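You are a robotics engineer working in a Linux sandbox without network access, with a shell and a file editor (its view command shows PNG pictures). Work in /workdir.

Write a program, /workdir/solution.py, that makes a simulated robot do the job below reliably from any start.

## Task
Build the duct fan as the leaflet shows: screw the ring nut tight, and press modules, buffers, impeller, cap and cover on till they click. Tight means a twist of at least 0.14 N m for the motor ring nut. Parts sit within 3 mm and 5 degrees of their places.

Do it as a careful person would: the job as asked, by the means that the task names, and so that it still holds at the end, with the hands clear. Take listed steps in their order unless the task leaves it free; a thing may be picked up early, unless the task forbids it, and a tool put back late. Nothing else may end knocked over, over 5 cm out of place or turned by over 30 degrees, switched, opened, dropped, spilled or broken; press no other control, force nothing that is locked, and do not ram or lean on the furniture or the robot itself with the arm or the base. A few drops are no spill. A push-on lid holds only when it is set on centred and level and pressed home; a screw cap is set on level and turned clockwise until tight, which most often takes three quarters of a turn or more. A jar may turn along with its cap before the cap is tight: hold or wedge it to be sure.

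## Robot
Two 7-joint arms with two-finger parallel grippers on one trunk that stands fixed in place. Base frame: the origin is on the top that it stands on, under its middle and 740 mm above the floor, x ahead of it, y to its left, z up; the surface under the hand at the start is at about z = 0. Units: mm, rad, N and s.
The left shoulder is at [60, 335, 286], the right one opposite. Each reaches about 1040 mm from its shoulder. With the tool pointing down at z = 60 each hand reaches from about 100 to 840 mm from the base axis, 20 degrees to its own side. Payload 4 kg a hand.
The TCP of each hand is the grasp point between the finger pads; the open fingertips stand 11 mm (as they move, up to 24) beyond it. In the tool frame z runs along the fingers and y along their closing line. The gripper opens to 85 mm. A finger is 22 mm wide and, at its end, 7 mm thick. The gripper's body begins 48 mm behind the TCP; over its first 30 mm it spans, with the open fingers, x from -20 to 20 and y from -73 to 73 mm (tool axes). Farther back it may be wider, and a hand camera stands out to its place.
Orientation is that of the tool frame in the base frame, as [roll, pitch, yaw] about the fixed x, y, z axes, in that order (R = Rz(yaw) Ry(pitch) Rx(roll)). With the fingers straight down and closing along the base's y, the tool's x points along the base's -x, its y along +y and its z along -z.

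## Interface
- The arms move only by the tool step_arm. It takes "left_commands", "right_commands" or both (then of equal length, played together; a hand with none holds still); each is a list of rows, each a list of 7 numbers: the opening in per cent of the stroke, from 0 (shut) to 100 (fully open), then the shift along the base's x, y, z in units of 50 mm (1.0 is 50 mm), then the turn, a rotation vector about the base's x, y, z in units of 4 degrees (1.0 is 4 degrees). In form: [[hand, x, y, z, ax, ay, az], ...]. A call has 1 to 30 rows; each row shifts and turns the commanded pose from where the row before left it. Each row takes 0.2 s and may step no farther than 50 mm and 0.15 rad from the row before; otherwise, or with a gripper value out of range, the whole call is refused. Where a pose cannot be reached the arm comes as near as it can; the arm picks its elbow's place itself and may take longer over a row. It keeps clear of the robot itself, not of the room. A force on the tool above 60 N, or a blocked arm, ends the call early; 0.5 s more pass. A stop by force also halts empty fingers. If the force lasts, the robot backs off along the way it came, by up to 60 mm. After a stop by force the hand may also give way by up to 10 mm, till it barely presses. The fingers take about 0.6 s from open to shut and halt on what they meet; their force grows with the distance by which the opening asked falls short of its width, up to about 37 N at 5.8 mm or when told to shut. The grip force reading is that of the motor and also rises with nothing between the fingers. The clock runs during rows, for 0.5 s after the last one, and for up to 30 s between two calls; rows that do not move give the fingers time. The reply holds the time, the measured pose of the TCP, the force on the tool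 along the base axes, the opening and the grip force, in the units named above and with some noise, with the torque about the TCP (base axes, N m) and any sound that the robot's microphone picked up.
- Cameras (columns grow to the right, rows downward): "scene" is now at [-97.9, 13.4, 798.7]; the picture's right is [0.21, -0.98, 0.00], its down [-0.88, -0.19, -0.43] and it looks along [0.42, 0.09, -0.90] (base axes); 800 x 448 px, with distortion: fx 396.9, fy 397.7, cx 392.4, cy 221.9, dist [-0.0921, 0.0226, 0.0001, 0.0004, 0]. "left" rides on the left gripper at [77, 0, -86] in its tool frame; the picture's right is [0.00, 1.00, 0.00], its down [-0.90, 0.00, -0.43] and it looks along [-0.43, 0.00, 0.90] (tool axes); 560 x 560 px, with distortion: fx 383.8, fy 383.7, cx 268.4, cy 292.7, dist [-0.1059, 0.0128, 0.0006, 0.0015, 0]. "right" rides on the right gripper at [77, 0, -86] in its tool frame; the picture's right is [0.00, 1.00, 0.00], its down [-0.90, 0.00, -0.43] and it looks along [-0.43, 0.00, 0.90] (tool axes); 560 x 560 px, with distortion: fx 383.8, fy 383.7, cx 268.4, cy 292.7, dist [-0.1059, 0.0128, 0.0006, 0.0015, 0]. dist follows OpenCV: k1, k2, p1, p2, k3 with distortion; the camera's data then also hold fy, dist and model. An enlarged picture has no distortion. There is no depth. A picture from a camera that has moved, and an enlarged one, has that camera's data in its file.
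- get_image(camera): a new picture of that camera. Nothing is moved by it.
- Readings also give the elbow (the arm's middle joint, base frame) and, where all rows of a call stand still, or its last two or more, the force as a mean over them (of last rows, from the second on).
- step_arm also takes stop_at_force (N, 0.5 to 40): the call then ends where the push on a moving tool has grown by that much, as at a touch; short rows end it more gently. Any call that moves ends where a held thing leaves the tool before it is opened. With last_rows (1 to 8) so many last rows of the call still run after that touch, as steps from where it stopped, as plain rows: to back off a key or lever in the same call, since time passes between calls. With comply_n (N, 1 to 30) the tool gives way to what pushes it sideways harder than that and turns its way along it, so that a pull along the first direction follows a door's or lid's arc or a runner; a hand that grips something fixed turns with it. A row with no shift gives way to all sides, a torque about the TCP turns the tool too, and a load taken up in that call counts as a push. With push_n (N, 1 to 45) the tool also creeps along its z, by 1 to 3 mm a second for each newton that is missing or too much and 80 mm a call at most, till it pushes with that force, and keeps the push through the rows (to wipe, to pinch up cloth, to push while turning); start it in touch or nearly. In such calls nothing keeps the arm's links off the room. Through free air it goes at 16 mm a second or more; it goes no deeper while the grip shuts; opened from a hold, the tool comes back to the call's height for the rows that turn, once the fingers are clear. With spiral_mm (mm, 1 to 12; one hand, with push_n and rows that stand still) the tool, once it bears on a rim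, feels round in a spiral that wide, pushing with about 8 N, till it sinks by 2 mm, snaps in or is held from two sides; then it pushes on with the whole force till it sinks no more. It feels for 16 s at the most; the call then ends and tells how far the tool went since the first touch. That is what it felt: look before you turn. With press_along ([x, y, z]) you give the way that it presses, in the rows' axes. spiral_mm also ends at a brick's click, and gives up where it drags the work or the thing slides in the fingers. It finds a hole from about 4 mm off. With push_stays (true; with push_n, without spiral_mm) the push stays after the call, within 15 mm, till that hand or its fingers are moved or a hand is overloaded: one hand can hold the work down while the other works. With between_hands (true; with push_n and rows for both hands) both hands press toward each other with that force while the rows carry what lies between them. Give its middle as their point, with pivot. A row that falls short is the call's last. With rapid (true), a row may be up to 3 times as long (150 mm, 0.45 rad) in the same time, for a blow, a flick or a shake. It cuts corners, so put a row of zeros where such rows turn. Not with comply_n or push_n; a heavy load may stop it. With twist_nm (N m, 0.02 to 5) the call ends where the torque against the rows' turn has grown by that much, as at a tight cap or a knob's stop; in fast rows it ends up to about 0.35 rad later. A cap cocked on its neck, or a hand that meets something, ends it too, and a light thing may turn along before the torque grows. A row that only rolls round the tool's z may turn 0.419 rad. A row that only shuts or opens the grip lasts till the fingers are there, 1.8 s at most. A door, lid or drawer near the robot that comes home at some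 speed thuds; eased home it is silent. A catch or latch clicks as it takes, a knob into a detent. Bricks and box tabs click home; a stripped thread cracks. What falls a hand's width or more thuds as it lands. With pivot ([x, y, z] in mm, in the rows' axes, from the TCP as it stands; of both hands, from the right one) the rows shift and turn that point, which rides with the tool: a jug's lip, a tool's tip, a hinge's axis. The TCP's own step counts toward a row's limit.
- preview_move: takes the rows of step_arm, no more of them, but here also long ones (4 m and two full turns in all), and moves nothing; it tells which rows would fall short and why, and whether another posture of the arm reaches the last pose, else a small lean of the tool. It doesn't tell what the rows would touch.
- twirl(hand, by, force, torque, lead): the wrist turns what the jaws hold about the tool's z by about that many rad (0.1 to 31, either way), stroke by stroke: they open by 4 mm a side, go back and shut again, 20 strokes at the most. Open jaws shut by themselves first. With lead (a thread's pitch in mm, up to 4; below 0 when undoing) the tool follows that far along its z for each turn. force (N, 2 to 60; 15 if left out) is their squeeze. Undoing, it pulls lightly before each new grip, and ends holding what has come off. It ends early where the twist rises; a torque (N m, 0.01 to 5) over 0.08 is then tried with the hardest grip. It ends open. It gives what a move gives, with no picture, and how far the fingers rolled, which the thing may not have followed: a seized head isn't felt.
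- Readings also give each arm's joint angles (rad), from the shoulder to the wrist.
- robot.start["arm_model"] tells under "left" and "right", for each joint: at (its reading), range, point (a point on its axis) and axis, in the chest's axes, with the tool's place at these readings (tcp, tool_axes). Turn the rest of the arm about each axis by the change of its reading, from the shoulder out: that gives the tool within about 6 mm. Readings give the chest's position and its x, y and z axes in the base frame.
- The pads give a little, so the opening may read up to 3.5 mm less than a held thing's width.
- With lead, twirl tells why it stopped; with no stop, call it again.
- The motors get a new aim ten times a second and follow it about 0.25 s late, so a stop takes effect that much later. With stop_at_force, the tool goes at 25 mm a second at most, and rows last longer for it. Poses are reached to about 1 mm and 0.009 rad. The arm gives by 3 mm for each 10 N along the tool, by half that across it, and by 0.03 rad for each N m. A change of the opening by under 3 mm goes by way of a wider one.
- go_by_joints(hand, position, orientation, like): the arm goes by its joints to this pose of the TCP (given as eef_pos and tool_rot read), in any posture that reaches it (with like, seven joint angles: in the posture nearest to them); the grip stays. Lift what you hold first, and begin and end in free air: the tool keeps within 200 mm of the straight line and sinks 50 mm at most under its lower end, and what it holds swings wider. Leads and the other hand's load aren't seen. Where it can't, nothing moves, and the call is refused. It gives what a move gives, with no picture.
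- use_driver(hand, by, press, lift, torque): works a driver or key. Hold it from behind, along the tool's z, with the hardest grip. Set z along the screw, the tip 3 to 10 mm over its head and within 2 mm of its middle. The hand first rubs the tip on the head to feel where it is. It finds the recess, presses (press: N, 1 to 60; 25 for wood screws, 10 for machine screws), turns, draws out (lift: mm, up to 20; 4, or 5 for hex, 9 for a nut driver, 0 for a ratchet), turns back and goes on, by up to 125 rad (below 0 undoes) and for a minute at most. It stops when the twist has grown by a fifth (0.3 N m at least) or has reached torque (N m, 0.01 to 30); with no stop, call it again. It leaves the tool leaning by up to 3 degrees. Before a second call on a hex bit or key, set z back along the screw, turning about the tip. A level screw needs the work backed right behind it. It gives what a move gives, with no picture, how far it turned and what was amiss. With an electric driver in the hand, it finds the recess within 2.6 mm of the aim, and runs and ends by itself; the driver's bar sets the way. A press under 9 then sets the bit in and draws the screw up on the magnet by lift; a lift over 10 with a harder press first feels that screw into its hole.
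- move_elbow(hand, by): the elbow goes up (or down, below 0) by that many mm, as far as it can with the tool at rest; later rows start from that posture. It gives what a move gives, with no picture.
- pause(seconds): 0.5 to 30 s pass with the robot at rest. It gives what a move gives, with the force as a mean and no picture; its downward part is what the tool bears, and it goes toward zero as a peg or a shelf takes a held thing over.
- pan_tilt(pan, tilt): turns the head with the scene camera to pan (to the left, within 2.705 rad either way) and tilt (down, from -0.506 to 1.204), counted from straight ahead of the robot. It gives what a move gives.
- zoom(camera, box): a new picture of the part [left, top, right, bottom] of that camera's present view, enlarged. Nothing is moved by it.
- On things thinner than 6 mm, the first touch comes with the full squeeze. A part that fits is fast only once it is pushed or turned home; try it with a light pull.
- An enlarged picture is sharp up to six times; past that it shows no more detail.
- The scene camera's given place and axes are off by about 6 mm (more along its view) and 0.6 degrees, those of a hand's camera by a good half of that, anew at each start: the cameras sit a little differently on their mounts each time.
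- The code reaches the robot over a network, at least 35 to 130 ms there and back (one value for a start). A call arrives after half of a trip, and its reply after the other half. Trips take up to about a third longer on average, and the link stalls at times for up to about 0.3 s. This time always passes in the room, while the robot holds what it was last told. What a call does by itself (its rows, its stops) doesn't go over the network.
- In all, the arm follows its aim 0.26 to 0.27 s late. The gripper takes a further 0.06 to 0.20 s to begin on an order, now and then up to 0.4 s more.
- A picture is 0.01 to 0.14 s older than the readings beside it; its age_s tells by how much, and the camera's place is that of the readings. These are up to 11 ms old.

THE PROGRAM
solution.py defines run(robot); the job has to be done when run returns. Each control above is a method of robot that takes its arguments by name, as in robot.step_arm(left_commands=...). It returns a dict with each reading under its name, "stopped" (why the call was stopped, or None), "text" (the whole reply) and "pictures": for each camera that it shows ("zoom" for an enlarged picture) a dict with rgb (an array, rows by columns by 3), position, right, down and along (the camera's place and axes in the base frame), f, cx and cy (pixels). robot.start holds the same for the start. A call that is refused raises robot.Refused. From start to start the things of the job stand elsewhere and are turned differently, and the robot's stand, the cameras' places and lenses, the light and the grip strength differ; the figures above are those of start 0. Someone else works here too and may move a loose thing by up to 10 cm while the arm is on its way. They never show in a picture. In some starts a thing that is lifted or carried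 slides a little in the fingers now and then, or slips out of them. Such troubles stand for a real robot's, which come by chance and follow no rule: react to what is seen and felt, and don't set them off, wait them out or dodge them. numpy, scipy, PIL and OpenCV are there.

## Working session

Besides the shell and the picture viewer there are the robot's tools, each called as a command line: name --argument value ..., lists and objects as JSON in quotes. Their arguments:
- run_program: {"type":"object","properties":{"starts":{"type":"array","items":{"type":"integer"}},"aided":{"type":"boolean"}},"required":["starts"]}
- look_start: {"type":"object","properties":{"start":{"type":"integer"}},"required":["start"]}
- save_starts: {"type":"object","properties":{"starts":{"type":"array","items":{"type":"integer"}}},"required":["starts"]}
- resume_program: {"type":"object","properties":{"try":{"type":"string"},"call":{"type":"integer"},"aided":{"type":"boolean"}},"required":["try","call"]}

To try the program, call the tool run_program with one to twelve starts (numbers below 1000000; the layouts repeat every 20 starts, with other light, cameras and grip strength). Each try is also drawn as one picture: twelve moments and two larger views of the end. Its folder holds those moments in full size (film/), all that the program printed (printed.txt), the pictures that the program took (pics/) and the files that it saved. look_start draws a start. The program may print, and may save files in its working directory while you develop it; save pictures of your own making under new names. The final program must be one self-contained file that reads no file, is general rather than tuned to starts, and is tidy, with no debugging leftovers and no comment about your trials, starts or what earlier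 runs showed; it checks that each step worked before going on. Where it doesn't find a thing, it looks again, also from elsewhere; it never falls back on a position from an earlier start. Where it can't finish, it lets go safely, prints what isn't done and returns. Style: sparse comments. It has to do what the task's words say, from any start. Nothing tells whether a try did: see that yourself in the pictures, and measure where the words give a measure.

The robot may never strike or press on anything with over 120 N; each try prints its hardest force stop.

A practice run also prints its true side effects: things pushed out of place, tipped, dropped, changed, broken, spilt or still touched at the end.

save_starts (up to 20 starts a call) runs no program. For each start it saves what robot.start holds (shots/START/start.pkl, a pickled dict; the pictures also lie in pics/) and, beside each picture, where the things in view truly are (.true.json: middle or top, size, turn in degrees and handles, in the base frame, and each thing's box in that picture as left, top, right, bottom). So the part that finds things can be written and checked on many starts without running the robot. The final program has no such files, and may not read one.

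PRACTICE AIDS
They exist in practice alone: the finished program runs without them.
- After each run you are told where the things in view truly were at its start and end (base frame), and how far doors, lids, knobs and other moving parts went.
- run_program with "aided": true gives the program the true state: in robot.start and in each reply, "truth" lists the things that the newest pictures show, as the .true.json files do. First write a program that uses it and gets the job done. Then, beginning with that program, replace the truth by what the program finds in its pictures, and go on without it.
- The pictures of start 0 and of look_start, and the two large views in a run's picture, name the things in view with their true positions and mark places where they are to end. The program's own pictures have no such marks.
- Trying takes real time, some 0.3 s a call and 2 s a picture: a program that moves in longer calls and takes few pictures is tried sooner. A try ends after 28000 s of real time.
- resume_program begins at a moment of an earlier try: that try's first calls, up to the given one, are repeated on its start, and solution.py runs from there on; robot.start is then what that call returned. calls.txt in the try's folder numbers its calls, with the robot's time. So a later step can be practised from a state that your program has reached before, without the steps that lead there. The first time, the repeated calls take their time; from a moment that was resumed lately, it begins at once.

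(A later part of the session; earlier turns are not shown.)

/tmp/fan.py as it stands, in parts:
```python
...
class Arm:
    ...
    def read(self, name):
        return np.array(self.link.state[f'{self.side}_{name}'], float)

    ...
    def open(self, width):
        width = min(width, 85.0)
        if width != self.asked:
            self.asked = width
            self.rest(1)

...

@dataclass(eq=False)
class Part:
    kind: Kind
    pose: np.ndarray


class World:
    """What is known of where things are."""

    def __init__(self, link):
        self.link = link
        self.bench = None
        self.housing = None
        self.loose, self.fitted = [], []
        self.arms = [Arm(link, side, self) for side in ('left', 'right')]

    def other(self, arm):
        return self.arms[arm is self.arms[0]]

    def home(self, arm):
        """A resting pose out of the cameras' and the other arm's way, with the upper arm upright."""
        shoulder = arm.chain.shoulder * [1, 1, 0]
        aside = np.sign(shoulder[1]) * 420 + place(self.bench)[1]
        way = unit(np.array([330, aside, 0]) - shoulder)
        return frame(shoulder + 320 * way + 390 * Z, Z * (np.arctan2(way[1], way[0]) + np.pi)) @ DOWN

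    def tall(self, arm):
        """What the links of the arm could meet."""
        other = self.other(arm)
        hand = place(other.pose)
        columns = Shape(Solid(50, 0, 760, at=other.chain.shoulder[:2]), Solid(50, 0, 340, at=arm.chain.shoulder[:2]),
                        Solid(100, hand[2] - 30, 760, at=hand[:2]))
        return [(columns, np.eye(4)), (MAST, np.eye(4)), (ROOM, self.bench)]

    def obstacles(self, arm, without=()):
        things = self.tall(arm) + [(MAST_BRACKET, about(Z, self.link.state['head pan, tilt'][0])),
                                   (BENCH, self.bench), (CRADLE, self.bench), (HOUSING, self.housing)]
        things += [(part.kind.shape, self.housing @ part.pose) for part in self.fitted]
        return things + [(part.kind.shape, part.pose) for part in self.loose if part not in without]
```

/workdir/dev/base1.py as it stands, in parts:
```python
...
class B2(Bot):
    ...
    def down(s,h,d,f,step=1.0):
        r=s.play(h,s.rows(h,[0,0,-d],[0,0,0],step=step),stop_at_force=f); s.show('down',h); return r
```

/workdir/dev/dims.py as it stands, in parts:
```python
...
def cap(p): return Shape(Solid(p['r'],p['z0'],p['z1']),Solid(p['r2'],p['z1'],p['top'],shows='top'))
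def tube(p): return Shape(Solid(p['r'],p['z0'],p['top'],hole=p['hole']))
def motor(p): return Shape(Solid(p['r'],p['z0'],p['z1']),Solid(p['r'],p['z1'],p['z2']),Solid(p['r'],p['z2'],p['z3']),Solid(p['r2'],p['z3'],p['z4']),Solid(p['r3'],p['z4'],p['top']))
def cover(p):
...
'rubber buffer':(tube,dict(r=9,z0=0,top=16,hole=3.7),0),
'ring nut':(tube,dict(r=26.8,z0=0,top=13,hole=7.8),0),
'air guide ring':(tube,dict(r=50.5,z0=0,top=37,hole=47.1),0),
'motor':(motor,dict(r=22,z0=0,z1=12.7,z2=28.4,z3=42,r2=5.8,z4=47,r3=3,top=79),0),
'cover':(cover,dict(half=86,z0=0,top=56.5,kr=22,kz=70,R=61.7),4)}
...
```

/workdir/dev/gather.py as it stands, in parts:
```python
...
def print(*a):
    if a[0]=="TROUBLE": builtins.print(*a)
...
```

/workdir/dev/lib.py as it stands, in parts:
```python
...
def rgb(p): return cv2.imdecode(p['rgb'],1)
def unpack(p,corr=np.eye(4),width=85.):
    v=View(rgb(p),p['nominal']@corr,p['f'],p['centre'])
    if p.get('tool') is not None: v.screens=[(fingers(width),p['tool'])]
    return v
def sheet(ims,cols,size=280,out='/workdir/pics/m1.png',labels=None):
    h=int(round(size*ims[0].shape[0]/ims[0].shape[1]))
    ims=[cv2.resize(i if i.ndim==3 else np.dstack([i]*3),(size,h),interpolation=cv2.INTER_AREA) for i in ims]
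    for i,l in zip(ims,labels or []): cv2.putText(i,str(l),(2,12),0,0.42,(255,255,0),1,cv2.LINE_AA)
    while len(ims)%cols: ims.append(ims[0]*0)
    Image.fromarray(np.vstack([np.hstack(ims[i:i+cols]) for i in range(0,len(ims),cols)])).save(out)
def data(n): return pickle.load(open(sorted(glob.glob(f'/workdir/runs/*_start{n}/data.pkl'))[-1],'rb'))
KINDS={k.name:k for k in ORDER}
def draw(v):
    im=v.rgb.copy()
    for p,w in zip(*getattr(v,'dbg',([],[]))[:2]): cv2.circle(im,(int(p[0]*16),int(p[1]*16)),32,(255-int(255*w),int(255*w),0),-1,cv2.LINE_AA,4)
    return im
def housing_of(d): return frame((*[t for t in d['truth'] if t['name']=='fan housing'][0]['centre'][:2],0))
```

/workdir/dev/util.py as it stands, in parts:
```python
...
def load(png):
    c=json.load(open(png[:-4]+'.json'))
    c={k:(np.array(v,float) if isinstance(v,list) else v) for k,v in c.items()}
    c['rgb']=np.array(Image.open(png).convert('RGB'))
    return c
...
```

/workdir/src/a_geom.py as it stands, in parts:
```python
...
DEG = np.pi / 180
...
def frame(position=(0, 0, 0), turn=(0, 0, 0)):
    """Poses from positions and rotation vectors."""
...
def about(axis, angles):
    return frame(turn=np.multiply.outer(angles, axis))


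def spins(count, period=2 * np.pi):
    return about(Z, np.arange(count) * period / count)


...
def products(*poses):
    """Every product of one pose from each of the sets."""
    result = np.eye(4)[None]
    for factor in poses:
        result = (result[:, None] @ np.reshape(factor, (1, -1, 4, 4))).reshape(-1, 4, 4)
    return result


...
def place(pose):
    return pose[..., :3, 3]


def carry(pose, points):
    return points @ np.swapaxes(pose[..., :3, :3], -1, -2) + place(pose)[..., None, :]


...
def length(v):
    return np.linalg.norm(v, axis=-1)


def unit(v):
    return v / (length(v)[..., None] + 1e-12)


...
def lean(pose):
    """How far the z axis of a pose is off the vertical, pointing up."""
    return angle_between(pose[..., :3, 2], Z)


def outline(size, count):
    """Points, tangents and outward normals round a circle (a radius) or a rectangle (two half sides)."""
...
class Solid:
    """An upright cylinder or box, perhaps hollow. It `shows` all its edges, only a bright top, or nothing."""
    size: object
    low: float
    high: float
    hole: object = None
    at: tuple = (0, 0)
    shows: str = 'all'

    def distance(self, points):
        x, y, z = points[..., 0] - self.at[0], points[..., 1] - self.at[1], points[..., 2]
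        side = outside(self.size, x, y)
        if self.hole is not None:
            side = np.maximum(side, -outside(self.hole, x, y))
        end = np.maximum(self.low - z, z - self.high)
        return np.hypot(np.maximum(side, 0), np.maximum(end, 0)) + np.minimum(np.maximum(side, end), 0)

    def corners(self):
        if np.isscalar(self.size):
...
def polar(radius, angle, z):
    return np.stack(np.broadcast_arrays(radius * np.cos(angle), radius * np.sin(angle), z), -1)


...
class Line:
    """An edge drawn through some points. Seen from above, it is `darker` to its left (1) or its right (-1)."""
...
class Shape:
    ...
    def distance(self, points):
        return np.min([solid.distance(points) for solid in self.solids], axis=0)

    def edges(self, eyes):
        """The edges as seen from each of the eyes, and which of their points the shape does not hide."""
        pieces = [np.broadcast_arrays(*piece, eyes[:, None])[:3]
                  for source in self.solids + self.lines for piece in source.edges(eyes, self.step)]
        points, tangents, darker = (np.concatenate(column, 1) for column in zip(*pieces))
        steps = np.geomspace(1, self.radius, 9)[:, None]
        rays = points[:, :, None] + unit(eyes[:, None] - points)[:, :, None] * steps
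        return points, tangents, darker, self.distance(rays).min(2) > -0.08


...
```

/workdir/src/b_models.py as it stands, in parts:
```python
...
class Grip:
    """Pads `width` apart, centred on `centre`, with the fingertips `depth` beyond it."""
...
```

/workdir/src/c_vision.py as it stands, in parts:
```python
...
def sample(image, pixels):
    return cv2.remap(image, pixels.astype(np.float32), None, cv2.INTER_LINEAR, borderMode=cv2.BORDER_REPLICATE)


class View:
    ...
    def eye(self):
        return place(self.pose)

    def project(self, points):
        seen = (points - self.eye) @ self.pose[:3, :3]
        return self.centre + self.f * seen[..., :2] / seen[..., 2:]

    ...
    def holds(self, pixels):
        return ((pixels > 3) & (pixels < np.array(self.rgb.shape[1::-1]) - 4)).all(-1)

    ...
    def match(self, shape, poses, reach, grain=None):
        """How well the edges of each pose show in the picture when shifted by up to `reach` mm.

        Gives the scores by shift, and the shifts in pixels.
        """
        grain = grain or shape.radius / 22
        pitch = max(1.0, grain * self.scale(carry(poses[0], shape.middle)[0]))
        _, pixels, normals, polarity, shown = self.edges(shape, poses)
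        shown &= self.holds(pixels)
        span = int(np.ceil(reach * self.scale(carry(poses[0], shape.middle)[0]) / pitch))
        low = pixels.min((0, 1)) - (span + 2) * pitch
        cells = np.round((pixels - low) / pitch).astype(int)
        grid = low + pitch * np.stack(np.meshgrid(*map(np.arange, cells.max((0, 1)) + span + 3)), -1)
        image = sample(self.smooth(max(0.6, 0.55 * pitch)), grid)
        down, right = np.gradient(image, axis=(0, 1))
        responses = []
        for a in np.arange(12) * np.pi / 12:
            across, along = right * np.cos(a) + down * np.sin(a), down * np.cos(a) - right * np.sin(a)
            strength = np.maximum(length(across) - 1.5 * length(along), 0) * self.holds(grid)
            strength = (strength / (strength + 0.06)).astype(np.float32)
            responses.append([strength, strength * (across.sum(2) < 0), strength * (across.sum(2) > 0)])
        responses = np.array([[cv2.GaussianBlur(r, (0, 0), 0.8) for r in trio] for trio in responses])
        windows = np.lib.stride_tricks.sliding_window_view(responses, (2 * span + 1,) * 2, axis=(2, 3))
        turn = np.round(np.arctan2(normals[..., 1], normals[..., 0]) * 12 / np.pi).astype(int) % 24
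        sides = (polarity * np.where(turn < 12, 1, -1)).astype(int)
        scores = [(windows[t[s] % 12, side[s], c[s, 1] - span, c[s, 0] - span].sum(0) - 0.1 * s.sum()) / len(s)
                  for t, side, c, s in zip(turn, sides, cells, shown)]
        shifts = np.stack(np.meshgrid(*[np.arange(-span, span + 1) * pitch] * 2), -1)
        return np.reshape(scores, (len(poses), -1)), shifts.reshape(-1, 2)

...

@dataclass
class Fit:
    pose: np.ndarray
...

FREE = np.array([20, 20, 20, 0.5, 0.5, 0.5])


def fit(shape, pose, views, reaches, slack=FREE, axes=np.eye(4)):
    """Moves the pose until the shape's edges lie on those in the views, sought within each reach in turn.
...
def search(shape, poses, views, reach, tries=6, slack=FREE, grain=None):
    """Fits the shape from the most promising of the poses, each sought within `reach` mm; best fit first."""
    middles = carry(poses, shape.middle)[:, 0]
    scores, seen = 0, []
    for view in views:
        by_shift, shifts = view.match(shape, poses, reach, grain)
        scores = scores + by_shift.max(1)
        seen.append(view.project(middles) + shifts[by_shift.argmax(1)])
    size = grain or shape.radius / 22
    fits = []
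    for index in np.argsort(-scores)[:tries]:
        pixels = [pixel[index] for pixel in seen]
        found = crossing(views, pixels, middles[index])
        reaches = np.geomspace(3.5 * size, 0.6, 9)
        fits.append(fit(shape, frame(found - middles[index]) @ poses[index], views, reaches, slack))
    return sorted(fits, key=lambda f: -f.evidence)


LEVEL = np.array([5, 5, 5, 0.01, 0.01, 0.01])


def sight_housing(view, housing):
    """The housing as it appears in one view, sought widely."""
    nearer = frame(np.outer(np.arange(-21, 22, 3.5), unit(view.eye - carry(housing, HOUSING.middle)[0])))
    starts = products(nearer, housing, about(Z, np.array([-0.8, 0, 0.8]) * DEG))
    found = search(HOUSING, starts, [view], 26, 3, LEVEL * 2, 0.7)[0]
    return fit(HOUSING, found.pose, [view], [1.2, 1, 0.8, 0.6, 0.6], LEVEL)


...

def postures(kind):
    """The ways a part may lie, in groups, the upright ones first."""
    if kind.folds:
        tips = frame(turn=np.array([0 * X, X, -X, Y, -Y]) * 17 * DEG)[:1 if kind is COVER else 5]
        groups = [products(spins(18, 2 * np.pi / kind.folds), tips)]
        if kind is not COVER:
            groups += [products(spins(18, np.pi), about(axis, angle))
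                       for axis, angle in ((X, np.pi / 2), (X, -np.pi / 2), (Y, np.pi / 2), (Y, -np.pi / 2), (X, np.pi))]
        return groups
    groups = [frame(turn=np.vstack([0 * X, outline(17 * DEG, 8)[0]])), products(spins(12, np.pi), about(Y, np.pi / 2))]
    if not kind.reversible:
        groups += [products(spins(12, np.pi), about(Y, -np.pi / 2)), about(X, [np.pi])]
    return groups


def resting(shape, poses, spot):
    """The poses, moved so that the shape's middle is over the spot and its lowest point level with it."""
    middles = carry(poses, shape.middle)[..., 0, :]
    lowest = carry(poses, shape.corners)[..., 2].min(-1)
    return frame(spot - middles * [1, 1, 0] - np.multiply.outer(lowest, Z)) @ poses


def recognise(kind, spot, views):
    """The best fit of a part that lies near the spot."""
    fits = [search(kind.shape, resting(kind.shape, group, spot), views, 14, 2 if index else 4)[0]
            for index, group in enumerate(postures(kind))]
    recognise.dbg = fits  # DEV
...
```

View /workdir/pics/m1.png

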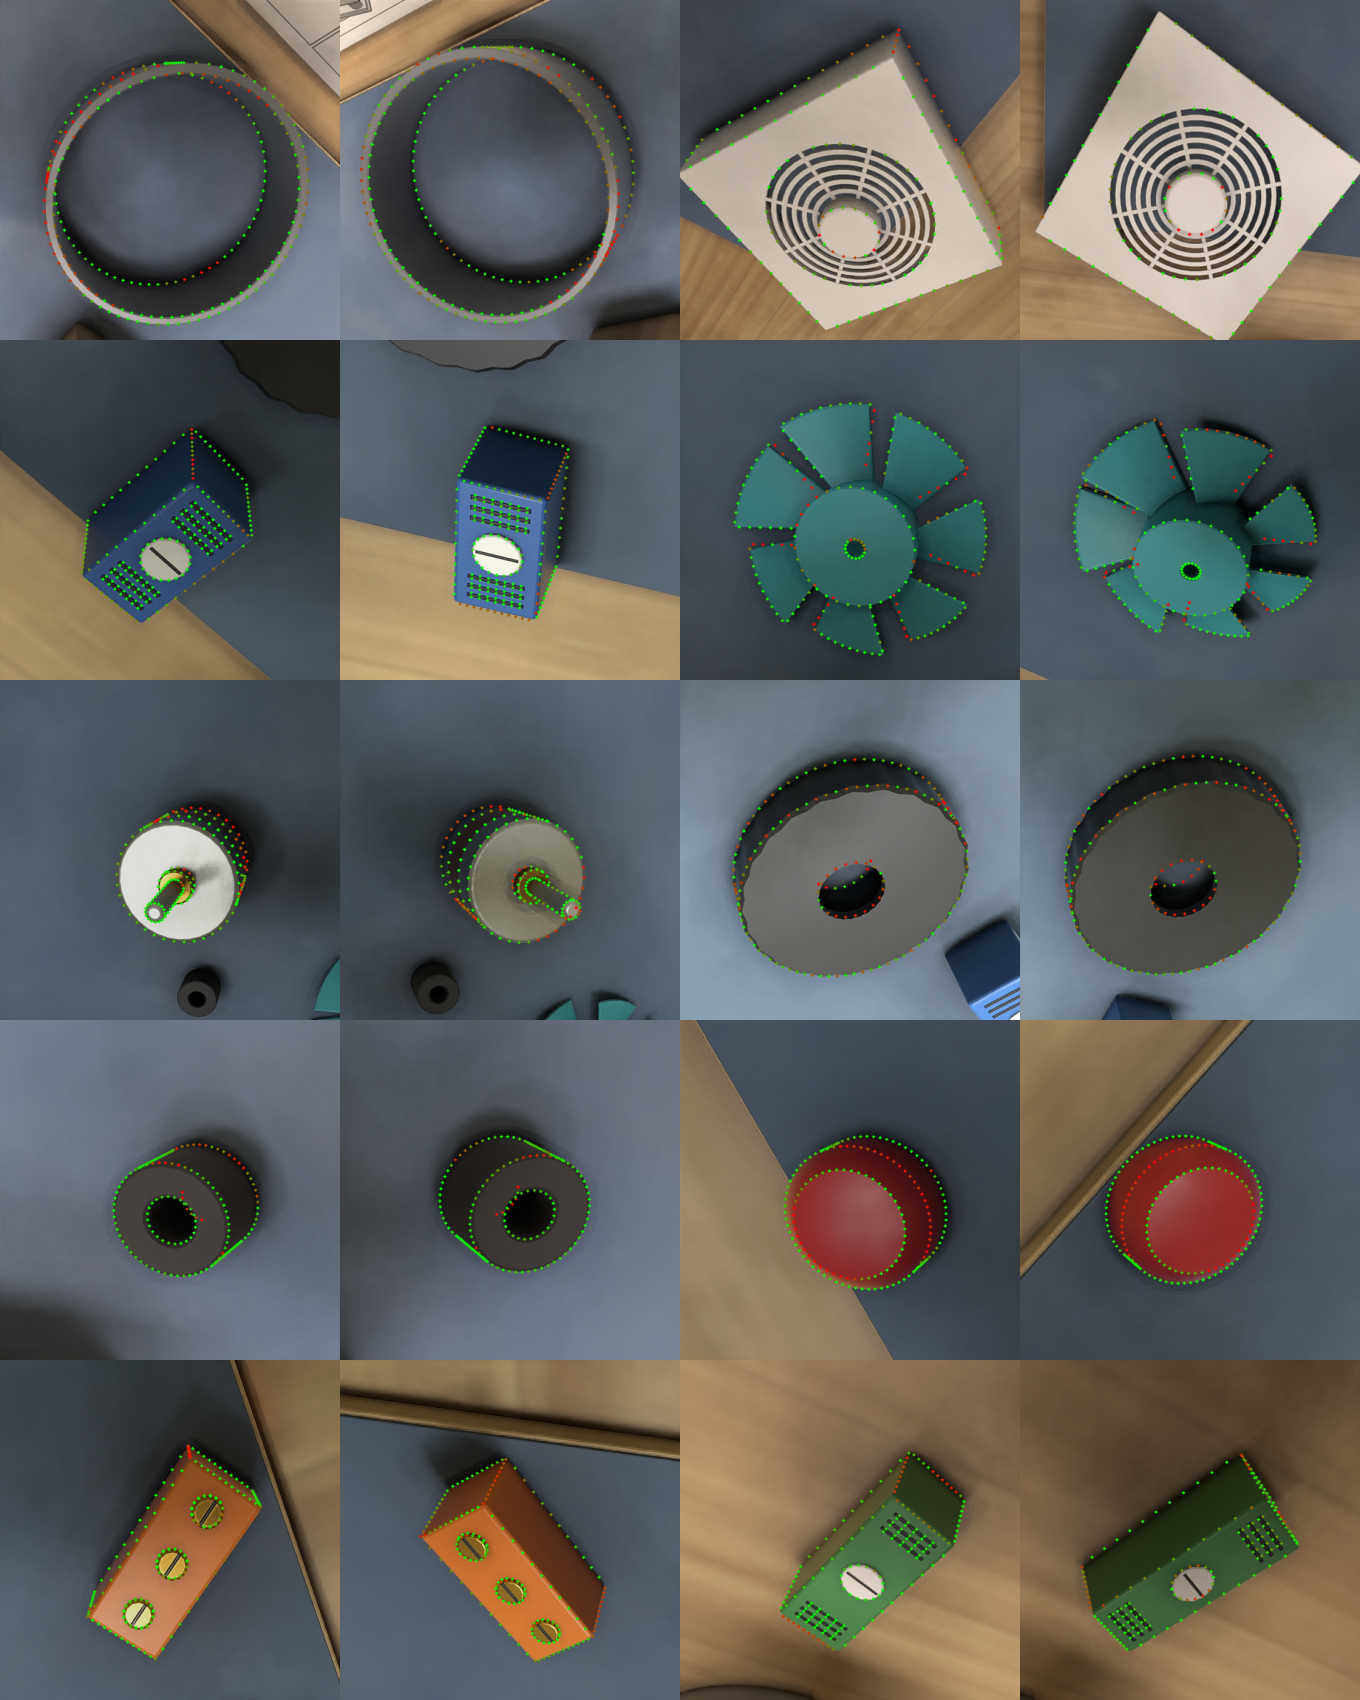

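```bash
cd /workdir && export OMP_NUM_THREADS=1; ulimit -v 2500000; python3 - <<'E'
s=open('src/a_geom.py').read()
s=s.replace('''    shows: str = 'all'

''','''    shows: str = 'all'
    opaque: bool = True

''')
s=s.replace('''        return points, tangents, darker, self.distance(rays).min(2) > -0.08
''','''        clear = np.min([solid.distance(rays) for solid in self.solids if solid.opaque], axis=(0, 3)) > -0.08
        broadside = length(np.cross(tangents, unit(eyes[:, None] - points)))
        return points, tangents, darker, clear & (np.arange(points.shape[1]) * 0.618 % 1 < 1.3 * broadside)
''')
s=s.replace('''and which of their points the shape does not hide."""''','''and an evenly spaced choice of their points in sight."""''')
open('src/a_geom.py','w').write(s)

s=open('src/b_models.py').read()
a=s.index('@dataclass\nclass Kind'); b=s.index('ORDER = ')
new='''@dataclass(eq=False)
class Kind:
    """A part, with its origin under the middle of its foot.

    It meets its seat when its foot is at the height `entry`. It looks the same in so many
    `folds` of a turn (0: it is round), and if `keyed` it only fits in those.
    """
    name: str
    colour: str
    shape: Shape
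    grip: Grip
    seats: list
    entry: float
    folds: int = 0
    keyed: bool = False
    spare_grips: tuple = ()
    reversible: bool = False
    clicks: bool = True


ROUND, ACROSS, ENDS = spins(24), spins(2), spins(2) @ about(Z, np.pi / 2)
BOARD_TOP, PLATE_TOP = 9, 68
PEGS = [(x, y) for x in (-66, 66) for y in (-66, 66)]


def module(name, colour, half, seat, screws=()):
    slots = [side * (half - 3.5 - 2.5 * k) for side in (-1, 1) for k in range(3) if not screws]
    vents = [Line(np.array([(x + 0.53 * edge, y, 22) for y in (-6, 6)]), edge) for x in slots for edge in (-1, 1)]
    heads = [Solid(3.2, 22, 22.8, at=(x, 0)) for x in screws] or [Solid(5.05, 22, 22.7, shows='top')]
    shape = Shape(Solid((half - 0.23, 8.75), 0, 22), *heads, lines=vents)
    spare = Grip(18, (0, 0, 11), 4, ACROSS), Grip(2 * half, (0, 0, 11), 4, ENDS)
    return Kind(name, colour, shape, Grip(18, (0, 0, 15), 5, ACROSS), [seat], 74.2, 2, True, spare)


def blade(angle):
    sweep = np.linspace(-1, 1, 6)
    return Line(np.vstack([polar(25, angle - 0.29, 3), polar(44, angle + 0.35 * sweep, 7.4 + 5.25 * sweep),
                           polar(25, angle + 0.29, 11.8)]))


MOTOR = Kind('motor', 'grey',
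             Shape(Solid(22, 0, 12.5), Solid(22, 12.5, 28.3), Solid(22, 28.3, 41.6), Solid(5.85, 41.6, 47.3),
                   Solid(2.95, 47.3, 78.6)),
             Grip(6, (0, 0, 62), 11, ROUND), [frame((0, 0, 33))], 64,
             spare_grips=(Grip(44, (0, 0, 26), 10, ROUND),), clicks=False)
NUT = Kind('ring nut', 'grey', Shape(Solid(27, 0, 13, hole=7.8)),
           Grip(54.5, (0, 0, 8.5), 4, ROUND), [frame((0, 0, 65))], 80, reversible=True, clicks=False)
TERMINAL = module('terminal block', 'orange', 20, frame((67, 0, PLATE_TOP), Z * np.pi / 2), screws=(-13, 0, 13))
HUMIDITY = module('humidity module', 'blue', 16, frame((0, -67, PLATE_TOP)))
TIMER = module('timer module', 'green', 24, frame((0, 67, PLATE_TOP)))
BUFFER = Kind('rubber buffer', 'black', Shape(Solid(8.92, 0, 15.8, hole=3.73)),
              Grip(18, (0, 0, 12), 5, ROUND), [frame((*peg, PLATE_TOP)) for peg in PEGS], 79,
              spare_grips=(Grip(18, (0, 0, 8), 3, ROUND),), reversible=True)
IMPELLER = Kind('impeller', 'teal',
                Shape(Solid(19.85, 0, 24, shows='top'), Solid(3.25, 24, 24.1),
                      Solid(44, 0, 13, hole=19, shows='nothing', opaque=False),
                      lines=map(blade, np.arange(7) * 2 * np.pi / 7)),
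                Grip(39.5, (0, 0, 19.5), 4.5, ROUND), [frame((0, 0, 80))], 112, 7)
CAP = Kind('shaft cap', 'red', Shape(Solid(12, 0, 9.75), Solid(9, 9.75, 14, shows='top')),
           Grip(24, (0, 0, 8), 4, ROUND), [frame((0, 0, 104))], 112)
RING = Kind('air guide ring', 'grey', Shape(Solid(50.46, 0, 37, hole=47.1)),
            Grip(3.5, (0, 48.8, 32), 6, ROUND), [frame((0, 0, PLATE_TOP))], 72.5, reversible=True, clicks=False)
COVER = Kind('cover', 'white',
             Shape(Solid((86, 86), 0, 56.5), Solid(21.9, 56.5, 70, shows='top'),
                   lines=[Line(polar(61.9, np.linspace(0.1, 0.68, 5) + k * np.pi / 4, 56.5), 1) for k in range(8)], step=6),
             Grip(44, (0, 0, 65), 5, ROUND), [frame((0, 0, PLATE_TOP))], 73.3, 4, True)
'''
open('src/b_models.py','w').write(s[:a]+new+s[b:])

s=open('src/c_vision.py').read()
a=s.index('def postures')
new='''def postures(kind):
    """The ways a part may lie, in groups: upright, propped up, on a side, upside down."""
    yaws = spins(round(36 / kind.folds), 2 * np.pi / kind.folds) if kind.folds else np.eye(4)[None]
    if kind is COVER:
        return [yaws, products(yaws, about(X, np.pi))]
    groups = [yaws, products(frame(turn=outline(15 * DEG, 8)[0]), yaws)]
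    if kind.keyed:
        groups += [products(yaws, about(axis, np.pi / 2)) for axis in (X, -X, Y, -Y)]
    elif kind in (MOTOR, BUFFER, CAP):
        groups += [products(spins(12, np.pi), about(axis, np.pi / 2)) for axis in ([Y] if kind.reversible else [Y, -Y])]
    return groups if kind.reversible else groups + [products(yaws, about(X, np.pi))]


def resting(shape, poses, spot):
    """The poses, moved so that the shape's middle is over the spot and its lowest point level with it."""
    middles = carry(poses, shape.middle)[..., 0, :]
    lowest = carry(poses, shape.corners)[..., 2].min(-1)
    return frame(spot - middles * [1, 1, 0] - np.multiply.outer(lowest, Z)) @ poses


def recognise(kind, spot, views, reach=14):
    """The best fit of a part that lies near the spot, for each group of postures; the best of them first."""
    fits = [search(kind.shape, resting(kind.shape, group, spot), views, reach, 3)[0] for group in postures(kind)]
    recognise.dbg = list(fits)  # DEV
    return sorted(fits, key=lambda f: -f.evidence)
'''
s=s[:a]+new
s=s.replace("reaches = np.geomspace(3.5 * size, 0.6, 9)","reaches = np.geomspace(3.5 * size, 0.8, 9)")
open('src/c_vision.py','w').write(s)
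E
cat > dev/tpart.py <<'E'
import sys; sys.path.insert(0,'/workdir/dev')
from lib import *
C=pickle.load(open('/workdir/dev/cals.pkl','rb')); ims=[]; rng=np.random.default_rng(0); res=[]; labels=[]
for n in map(int,sys.argv[2:]):
    d=data(n)
    for name,pose,h,ps in d['parts']:
        k=KINDS[name]; vs=[unpack(p,C[n,h][0]) for p in ps]; t=time.time()
        tr=min(d['truth'],key=lambda t:length(np.array(t['centre'][:2])-pose[:2,3]))
        f=recognise(k,place(pose)*[1,1,0]+[*rng.uniform(-5,5,2),5],vs)[0]; ev=[int(max(a.evidence,-99)) for a in recognise.dbg]; t=time.time()-t
        err=carry(f.pose,k.shape.middle)[0]-tr['centre']; tl=lean(f.pose)/DEG
        if k.reversible: tl=min(tl,180-tl)
        odd=length(err[:2])>1.8 or abs(err[2])>3 or abs(tl-tr['tilt'])>3 or f.support<0.42
        res.append((n,name,h,f.pose,err,tl,tr['tilt'],f.support,ev,t))
        if odd or tr['tilt']>30:
            print('ODD' if odd else '   ',n,name[:8].ljust(8),np.round(err,1),'tilt %.1f/%d'%(tl,tr['tilt']),'sup %.2f'%f.support,ev,'%.1fs'%t)
        if odd: fit(k.shape,f.pose,vs,[0.8]*4); ims+=[draw(v) for v in vs]; labels+=[f'{n} {name}']*2
if ims: sheet(ims[:36],6,280,out=f'/workdir/pics/{sys.argv[1]}.png',labels=labels)
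pickle.dump(res,open(f'/workdir/dev/fits_{sys.argv[1]}.pkl','wb'))
E
python3 -c "import sys; sys.path.insert(0,'dev'); import lib"
(timeout 500 python3 -u dev/tpart.py m1 20 21 22 23 24 25 26 27 > /tmp/o1 2>&1 & timeout 500 python3 -u dev/tpart.py m2 28 29 31 34 35 36 38 39 > /tmp/o2 2>&1; wait); cat /tmp/o1 /tmp/o2
```

```text
    21 timer mo [ 0.3 -0.6 -1.4] tilt 90.0/90 sup 0.58 [-10, -18, 42, 46, -10, -3, 32] 2.0s
    21 rubber b [-0.6 -1.  -0.9] tilt 89.5/90 sup 0.70 [-15, -2, 108] 0.5s
ODD 23 motor    [0.3 0.4 1.1] tilt 0.7/0 sup 0.26 [47, 11, -52, -37, -8] 1.4s
ODD 24 shaft ca [-1.1 -0.8 -2.2] tilt 179.7/0 sup 0.34 [30, 18, -8, -6, 48] 1.0s
    26 rubber b [-0.6  0.2  0.4] tilt 88.8/90 sup 0.73 [-3, -2, 108] 0.6s
    27 terminal [-0.4 -0.5  0.2] tilt 89.6/90 sup 0.68 [-24, -37, 94, 60, 11, 80, 20] 2.3s
    28 rubber b [ 0.2 -0.8  0.5] tilt 89.4/90 sup 0.64 [-1, 5, 93] 0.7s
ODD 31 motor    [-0.  -0.1 -1.6] tilt 1.5/0 sup 0.36 [44, 14, -46, -51, 21] 1.0s
ODD 34 ring nut [-0.4  0.  -1.4] tilt 4.1/0 sup 0.45 [60, 53] 0.4s
    38 rubber b [ 0.5  0.2 -0.6] tilt 88.9/90 sup 0.61 [-11, 0, 74] 0.5s
ODD 39 ring nut [ 0.3 -0.2 -3.7] tilt 1.1/0 sup 0.45 [42, 32] 0.3s
ODD 39 motor    [-0.2  0.4 -1.9] tilt 0.5/0 sup 0.35 [87, -13, -53, -52, -8] 1.2s
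    39 humidity [-0.6  0.4  0.9] tilt 90.6/90 sup 0.66 [-23, -47, 86, 44, 8, 16, 32] 2.1s
```

```bash
cd /workdir && python3 - <<'E'
import pickle,numpy as np
from PIL import Image
r=pickle.load(open('dev/fits_m1.pkl','rb'))+pickle.load(open('dev/fits_m2.pkl','rb'))
for k in sorted({x[1] for x in r}):
    q=[x for x in r if x[1]==k]; e=np.array([x[4] for x in q]); 
    print(k.ljust(16),len(q),'err mean',e.mean(0).round(1),'sd',e.std(0).round(1),'tilt err max %.1f'%max(abs(x[5]-x[6]) for x in q),'sup min %.2f med %.2f'%(min(x[7] for x in q),np.median([x[7] for x in q])),'ev min',min(max(x[8]) for x in q),'t %.1f'%np.mean([x[9] for x in q]))
a,b=[np.array(Image.open(f'pics/m{i}.png')) for i in(1,2)]
Image.fromarray(np.vstack([a,b])).save('pics/m3.png')
E
```

```text
air guide ring   16 err mean [-0.1  0.1 -0.6] sd [0.4 0.4 0.5] tilt err max 0.4 sup min 0.47 med 0.65 ev min 105 t 0.4
cover            16 err mean [-0.1  0.1 -1.4] sd [0.5 0.4 0.5] tilt err max 0.3 sup min 0.66 med 0.73 ev min 127 t 0.8
humidity module  16 err mean [-0.2 -0.2  0.2] sd [0.4 0.5 0.9] tilt err max 0.7 sup min 0.66 med 0.81 ev min 86 t 2.2
impeller         16 err mean [ 0.1 -0.2 -0. ] sd [0.4 0.5 0.7] tilt err max 0.3 sup min 0.57 med 0.68 ev min 129 t 1.6
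motor            16 err mean [-0.  -0.1 -1. ] sd [0.3 0.4 0.9] tilt err max 1.5 sup min 0.26 med 0.63 ev min 44 t 1.2
ring nut         16 err mean [ 0.  -0.1 -0.6] sd [0.4 0.5 1. ] tilt err max 4.1 sup min 0.44 med 0.48 ev min 42 t 0.4
rubber buffer    63 err mean [-0.1 -0.1  0.2] sd [0.4 0.5 0.9] tilt err max 1.2 sup min 0.53 med 0.77 ev min 74 t 0.5
shaft cap        16 err mean [-0.2  0.  -0.9] sd [0.4 0.6 1. ] tilt err max 179.7 sup min 0.34 med 0.66 ev min 48 t 0.9
terminal block   16 err mean [-0.  -0.2 -0.1] sd [0.4 0.4 0.7] tilt err max 1.7 sup min 0.66 med 0.74 ev min 94 t 2.1
timer module     16 err mean [-0.1 -0.1 -0. ] sd [0.5 0.5 0.9] tilt err max 0.9 sup min 0.58 med 0.79 ev min 46 t 2.0
```

View /workdir/pics/m3.png

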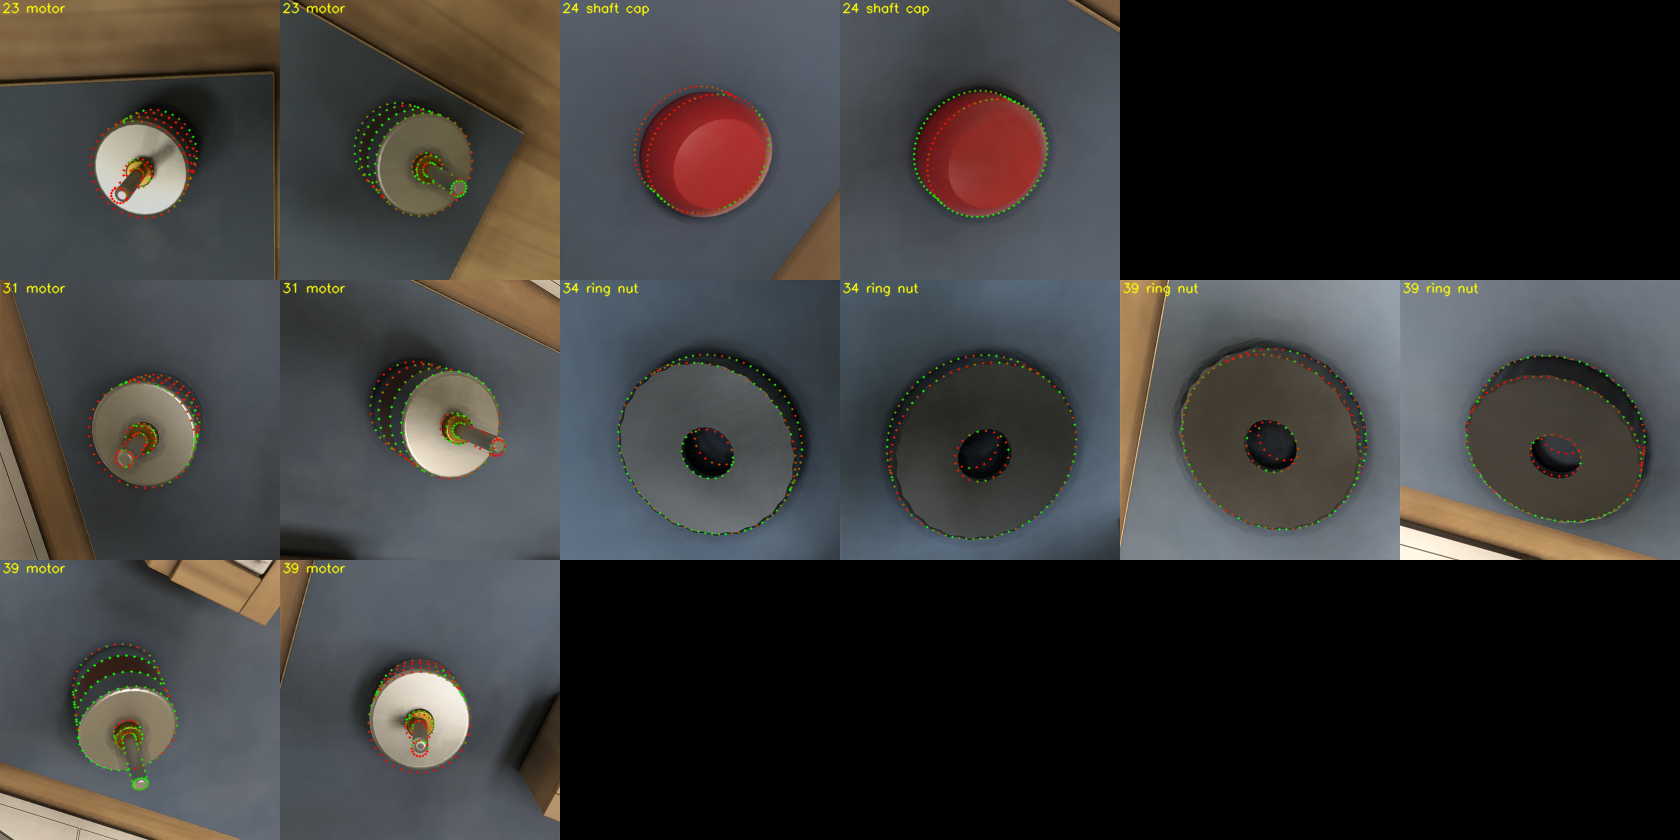

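```bash
cd /workdir && export OMP_NUM_THREADS=1; ulimit -v 2500000; python3 - <<'E'
s=open('dev/dims.py').read()
s=s.replace("Solid(p['r2'],p['z3'],p['z4'])","Solid(p['rf'],p['z3'],p['zf'],shows='top'),Solid(p['r2'],p['zf'],p['z4'])").replace("z3=42,r2=5.8","z3=41,rf=20.6,zf=42,r2=5.8")
s=s.replace("def tube(p)","def nut(p): return Shape(Solid(p['r'],p['z0'],p['top'],hole=p['hole']))\ndef tube(p)")
open('dev/dims.py','w').write(s)
s=open('src/c_vision.py').read()
s=s.replace("strength = (strength / (strength + 0.06)).astype(np.float32)","strength = (0.5 * strength / (strength + 0.04) + 0.6 * strength / (strength + 0.25)).astype(np.float32)")
open('src/c_vision.py','w').write(s)
E
timeout 100 python3 dev/dims.py motor; timeout 100 python3 dev/dims.py 'ring nut'
cat > /tmp/t.py <<'E'
import sys; sys.path.insert(0,'/workdir/dev')
from lib import *
ims=[]
for n,nm in ((34,'ring nut'),(22,'ring nut'),(39,'motor')):
    d=data(n)
    for name,pose,h,ps in d['parts']:
        if name==nm: ims+=[rgb(p)[90:470,90:470] for p in ps]
sheet(ims,3,560)
E
python3 /tmp/t.py
```

```text
motor {'r': 21.95, 'z0': 0.0, 'z1': 12.25, 'z2': 28.05, 'z3': 41.38, 'rf': 20.46, 'zf': 42.29, 'r2': 5.84, 'z4': 47.1, 'r3': 2.94, 'top': 78.37} [0.66 0.6  0.66 0.67 0.61 0.71 0.33 0.58 0.69 0.64]
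  xy err [0.0, -1.1, 0.3, -0.1, -1.4, 0.9, 0.2, 0.5, 0.5, -0.1]
ring nut {'r': 26.97, 'z0': 0.0, 'top': 12.77, 'hole': 7.77} [0.53 0.49 0.55 0.5  0.54 0.55 0.43 0.54 0.48 0.51]
  xy err [0.4, 1.0, 0.1, 0.1, -1.3, 1.4, -0.8, -0.4, -0.4, 0.2]
```

View /workdir/pics/m1.png

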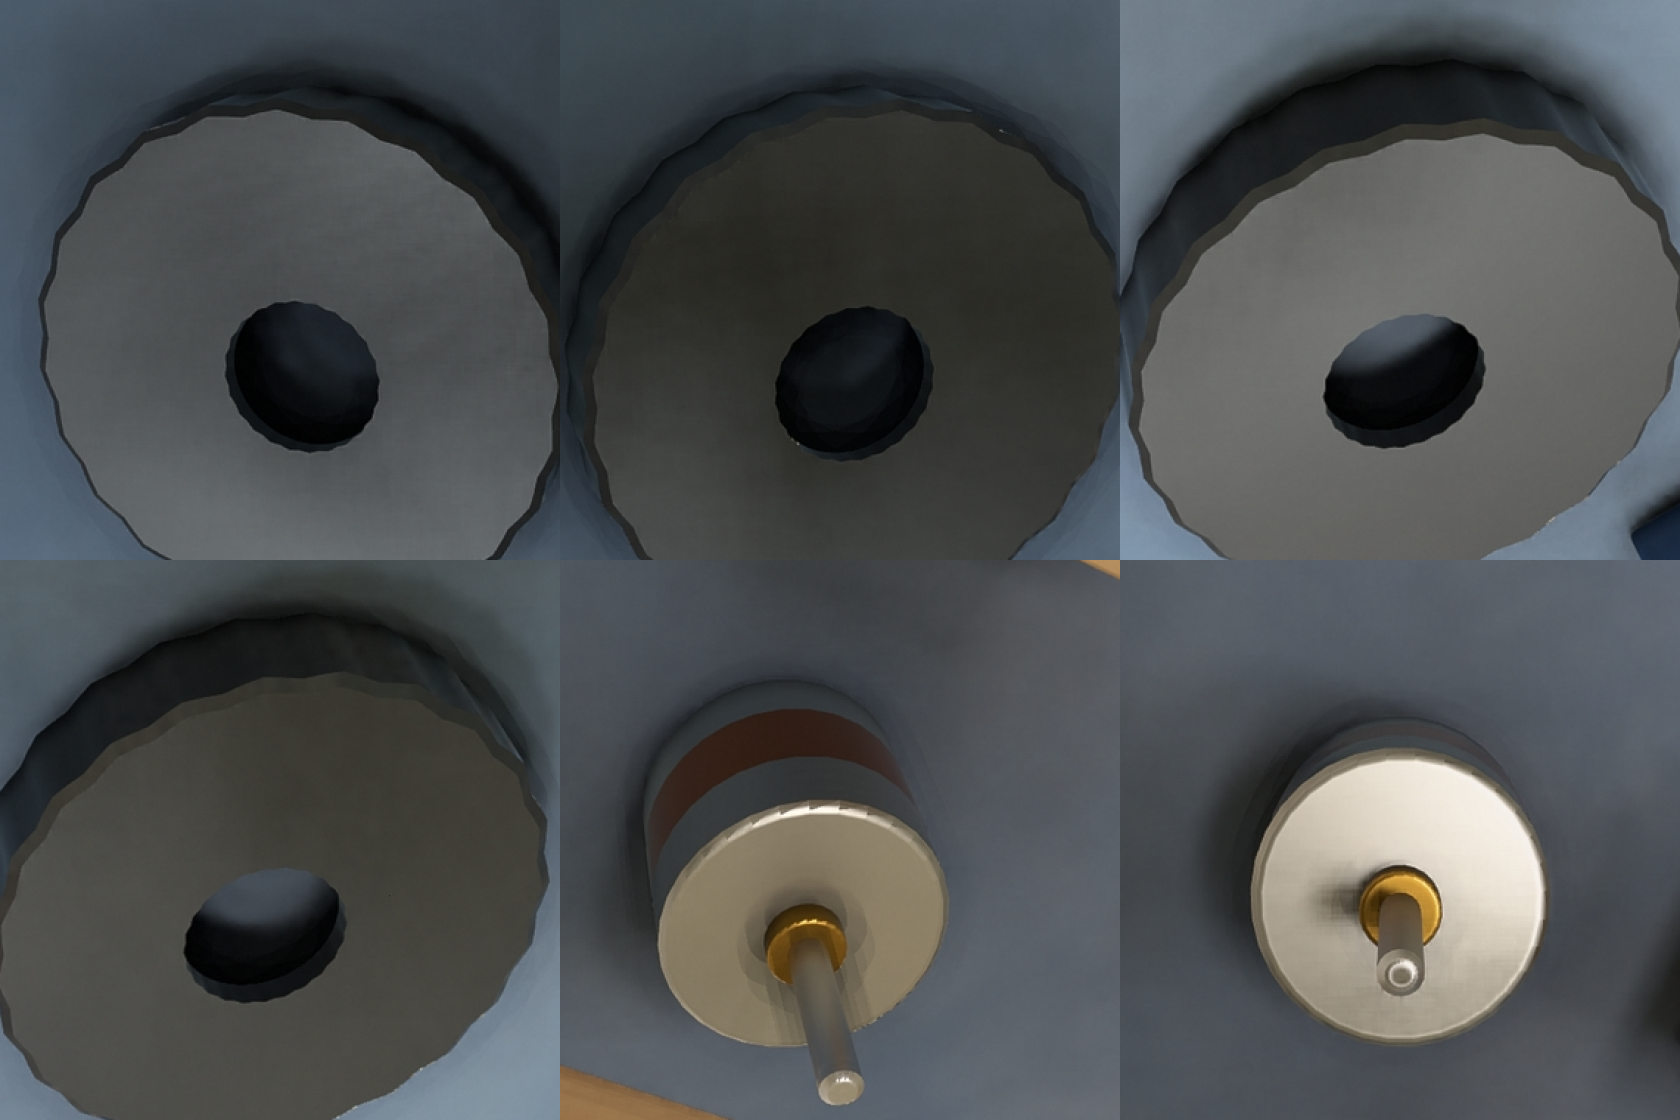

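```bash
cd /workdir && export OMP_NUM_THREADS=1; ulimit -v 2500000; python3 - <<'E'
s=open('dev/dims.py').read()
s=s.replace("def nut(p): return Shape(Solid(p['r'],p['z0'],p['top'],hole=p['hole']))","def nut(p): return Shape(Solid(p['r'],p['z0'],p['z1'],hole=24),Solid(p['r2'],p['z2'],p['top'],hole=p['hole']))")
s=s.replace("'ring nut':(tube,dict(r=26.8,z0=0,top=13,hole=7.8),0)","'ring nut':(nut,dict(r=27.1,z0=0,z1=12,r2=26.4,z2=11,top=13,hole=7.7),0)")
open('dev/dims.py','w').write(s)
E
timeout 100 python3 dev/dims.py 'ring nut'
```

```text
ring nut {'r': 27.13, 'z0': -0.0, 'z1': 11.97, 'r2': 26.27, 'z2': 10.04, 'top': 13.22, 'hole': 7.83} [0.53 0.53 0.56 0.48 0.58 0.59 0.46 0.61 0.57 0.62]
  xy err [0.8, 1.3, 0.5, 0.5, -1.1, 1.9, -0.0, -0.1, 0.3, 0.6]
```

```bash
cd /workdir && export OMP_NUM_THREADS=1; ulimit -v 2500000; python3 - <<'E'
s=open('src/b_models.py').read()
s=s.replace('''Shape(Solid(22, 0, 12.5), Solid(22, 12.5, 28.3), Solid(22, 28.3, 41.6), Solid(5.85, 41.6, 47.3),
                   Solid(2.95, 47.3, 78.6)),''','''Shape(Solid(22, 0, 12.4), Solid(22, 12.4, 28.2), Solid(22, 28.2, 41.5), Solid(20.5, 41.5, 42.4, shows='top'),
                   Solid(5.85, 42.4, 47.2), Solid(2.95, 47.2, 78.5)),''')
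s=s.replace("Shape(Solid(27, 0, 13, hole=7.8)),","Shape(Solid(27.13, 0, 12, hole=24), Solid(26.3, 10.1, 13.2, hole=7.83)),")
s=s.replace("80, reversible=True, clicks=False)","80, clicks=False)")
open('src/b_models.py','w').write(s)
s=open('src/c_vision.py').read()
a=s.index('def recognise')
s=s[:a]+'''def recognise(kind, spot, views, reach=14):
    """The best fit of a part that lies near the spot, for each group of postures; the likeliest first."""
    fits = [search(kind.shape, resting(kind.shape, group, spot), views, reach, 3, FREE if index else UPRIGHT)[0]
            for index, group in enumerate(postures(kind))]
    recognise.dbg = list(fits)  # DEV
    return sorted(fits, key=lambda f: -f.evidence - (10 + 0.1 * abs(f.evidence)) * (f is fits[0]))
'''
s=s.replace("FREE = np.array([20, 20, 20, 0.5, 0.5, 0.5])\n","""FREE = np.array([20, 20, 20, 0.5, 0.5, 0.5])
UPRIGHT = np.array([20, 20, 20, 0.002, 0.002, 0.5])
LEVEL = np.array([5, 5, 5, 0.01, 0.01, 0.01])
""").replace("LEVEL = np.array([5, 5, 5, 0.01, 0.01, 0.01])\n\n\ndef sight","def sight")
open('src/c_vision.py','w').write(s)
E
python3 -c "import sys; sys.path.insert(0,'dev'); import lib"
(timeout 500 python3 -u dev/tpart.py m1 20 21 22 23 24 25 26 27 > /tmp/o1 2>&1 & timeout 500 python3 -u dev/tpart.py m2 28 29 31 34 35 36 38 39 > /tmp/o2 2>&1; wait); cat /tmp/o1 /tmp/o2
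cat > /tmp/t.py <<'E'
import sys; sys.path.insert(0,'/workdir/dev')
from lib import *
ims=[]
for n in (21,23,25,27,28,31,35,38):
    d=data(n); H=housing_of(d); vs=[unpack(p) for p in d['survey']]
    g=np.stack(np.meshgrid(np.arange(660,-20,-1.5),place(H)[1]+np.arange(670,-670,-1.5),[10.],indexing='ij'),-1)[:,:,0]
    im=np.zeros(g.shape,np.uint8)
    for v in vs:
        px=v.project(g); m=v.holds(px); im[m]=sample(v.rgb,px)[m]
    ims.append(im)
sheet(ims,2,850,out='/workdir/pics/m3.png')
E
python3 /tmp/t.py
```

```text
    21 timer mo [ 0.3 -0.6 -1.4] tilt 90.0/90 sup 0.58 [-11, -18, 42, 46, -10, -3, 32] 1.4s
    21 rubber b [-0.6 -1.  -0.9] tilt 89.5/90 sup 0.70 [-20, -2, 108] 0.4s
ODD 24 shaft ca [-1.1 -0.8 -2.2] tilt 179.7/0 sup 0.34 [28, 21, -8, -8, 48] 0.8s
    26 rubber b [-0.6  0.2  0.4] tilt 88.8/90 sup 0.73 [-8, -1, 108] 0.5s
    27 terminal [-0.4 -0.5  0.2] tilt 89.6/90 sup 0.68 [-24, -37, 94, 60, 11, 80, 20] 1.9s
    28 rubber b [ 0.2 -0.8  0.5] tilt 89.5/90 sup 0.64 [-12, 5, 93] 0.4s
ODD 31 motor    [-0.1 -0.2 -1.5] tilt 0.0/0 sup 0.31 [81, 19, -47, -61, 24] 1.5s
    38 rubber b [ 0.5  0.2 -0.6] tilt 88.9/90 sup 0.61 [-13, 0, 74] 0.5s
ODD 39 motor    [-0.2  0.2 -2.1] tilt 0.0/0 sup 0.34 [84, 12, -55, -58, 35] 1.7s
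    39 humidity [-0.6  0.4  0.9] tilt 90.6/90 sup 0.66 [-42, -47, 86, 44, 13, 16, 32] 1.9s
```

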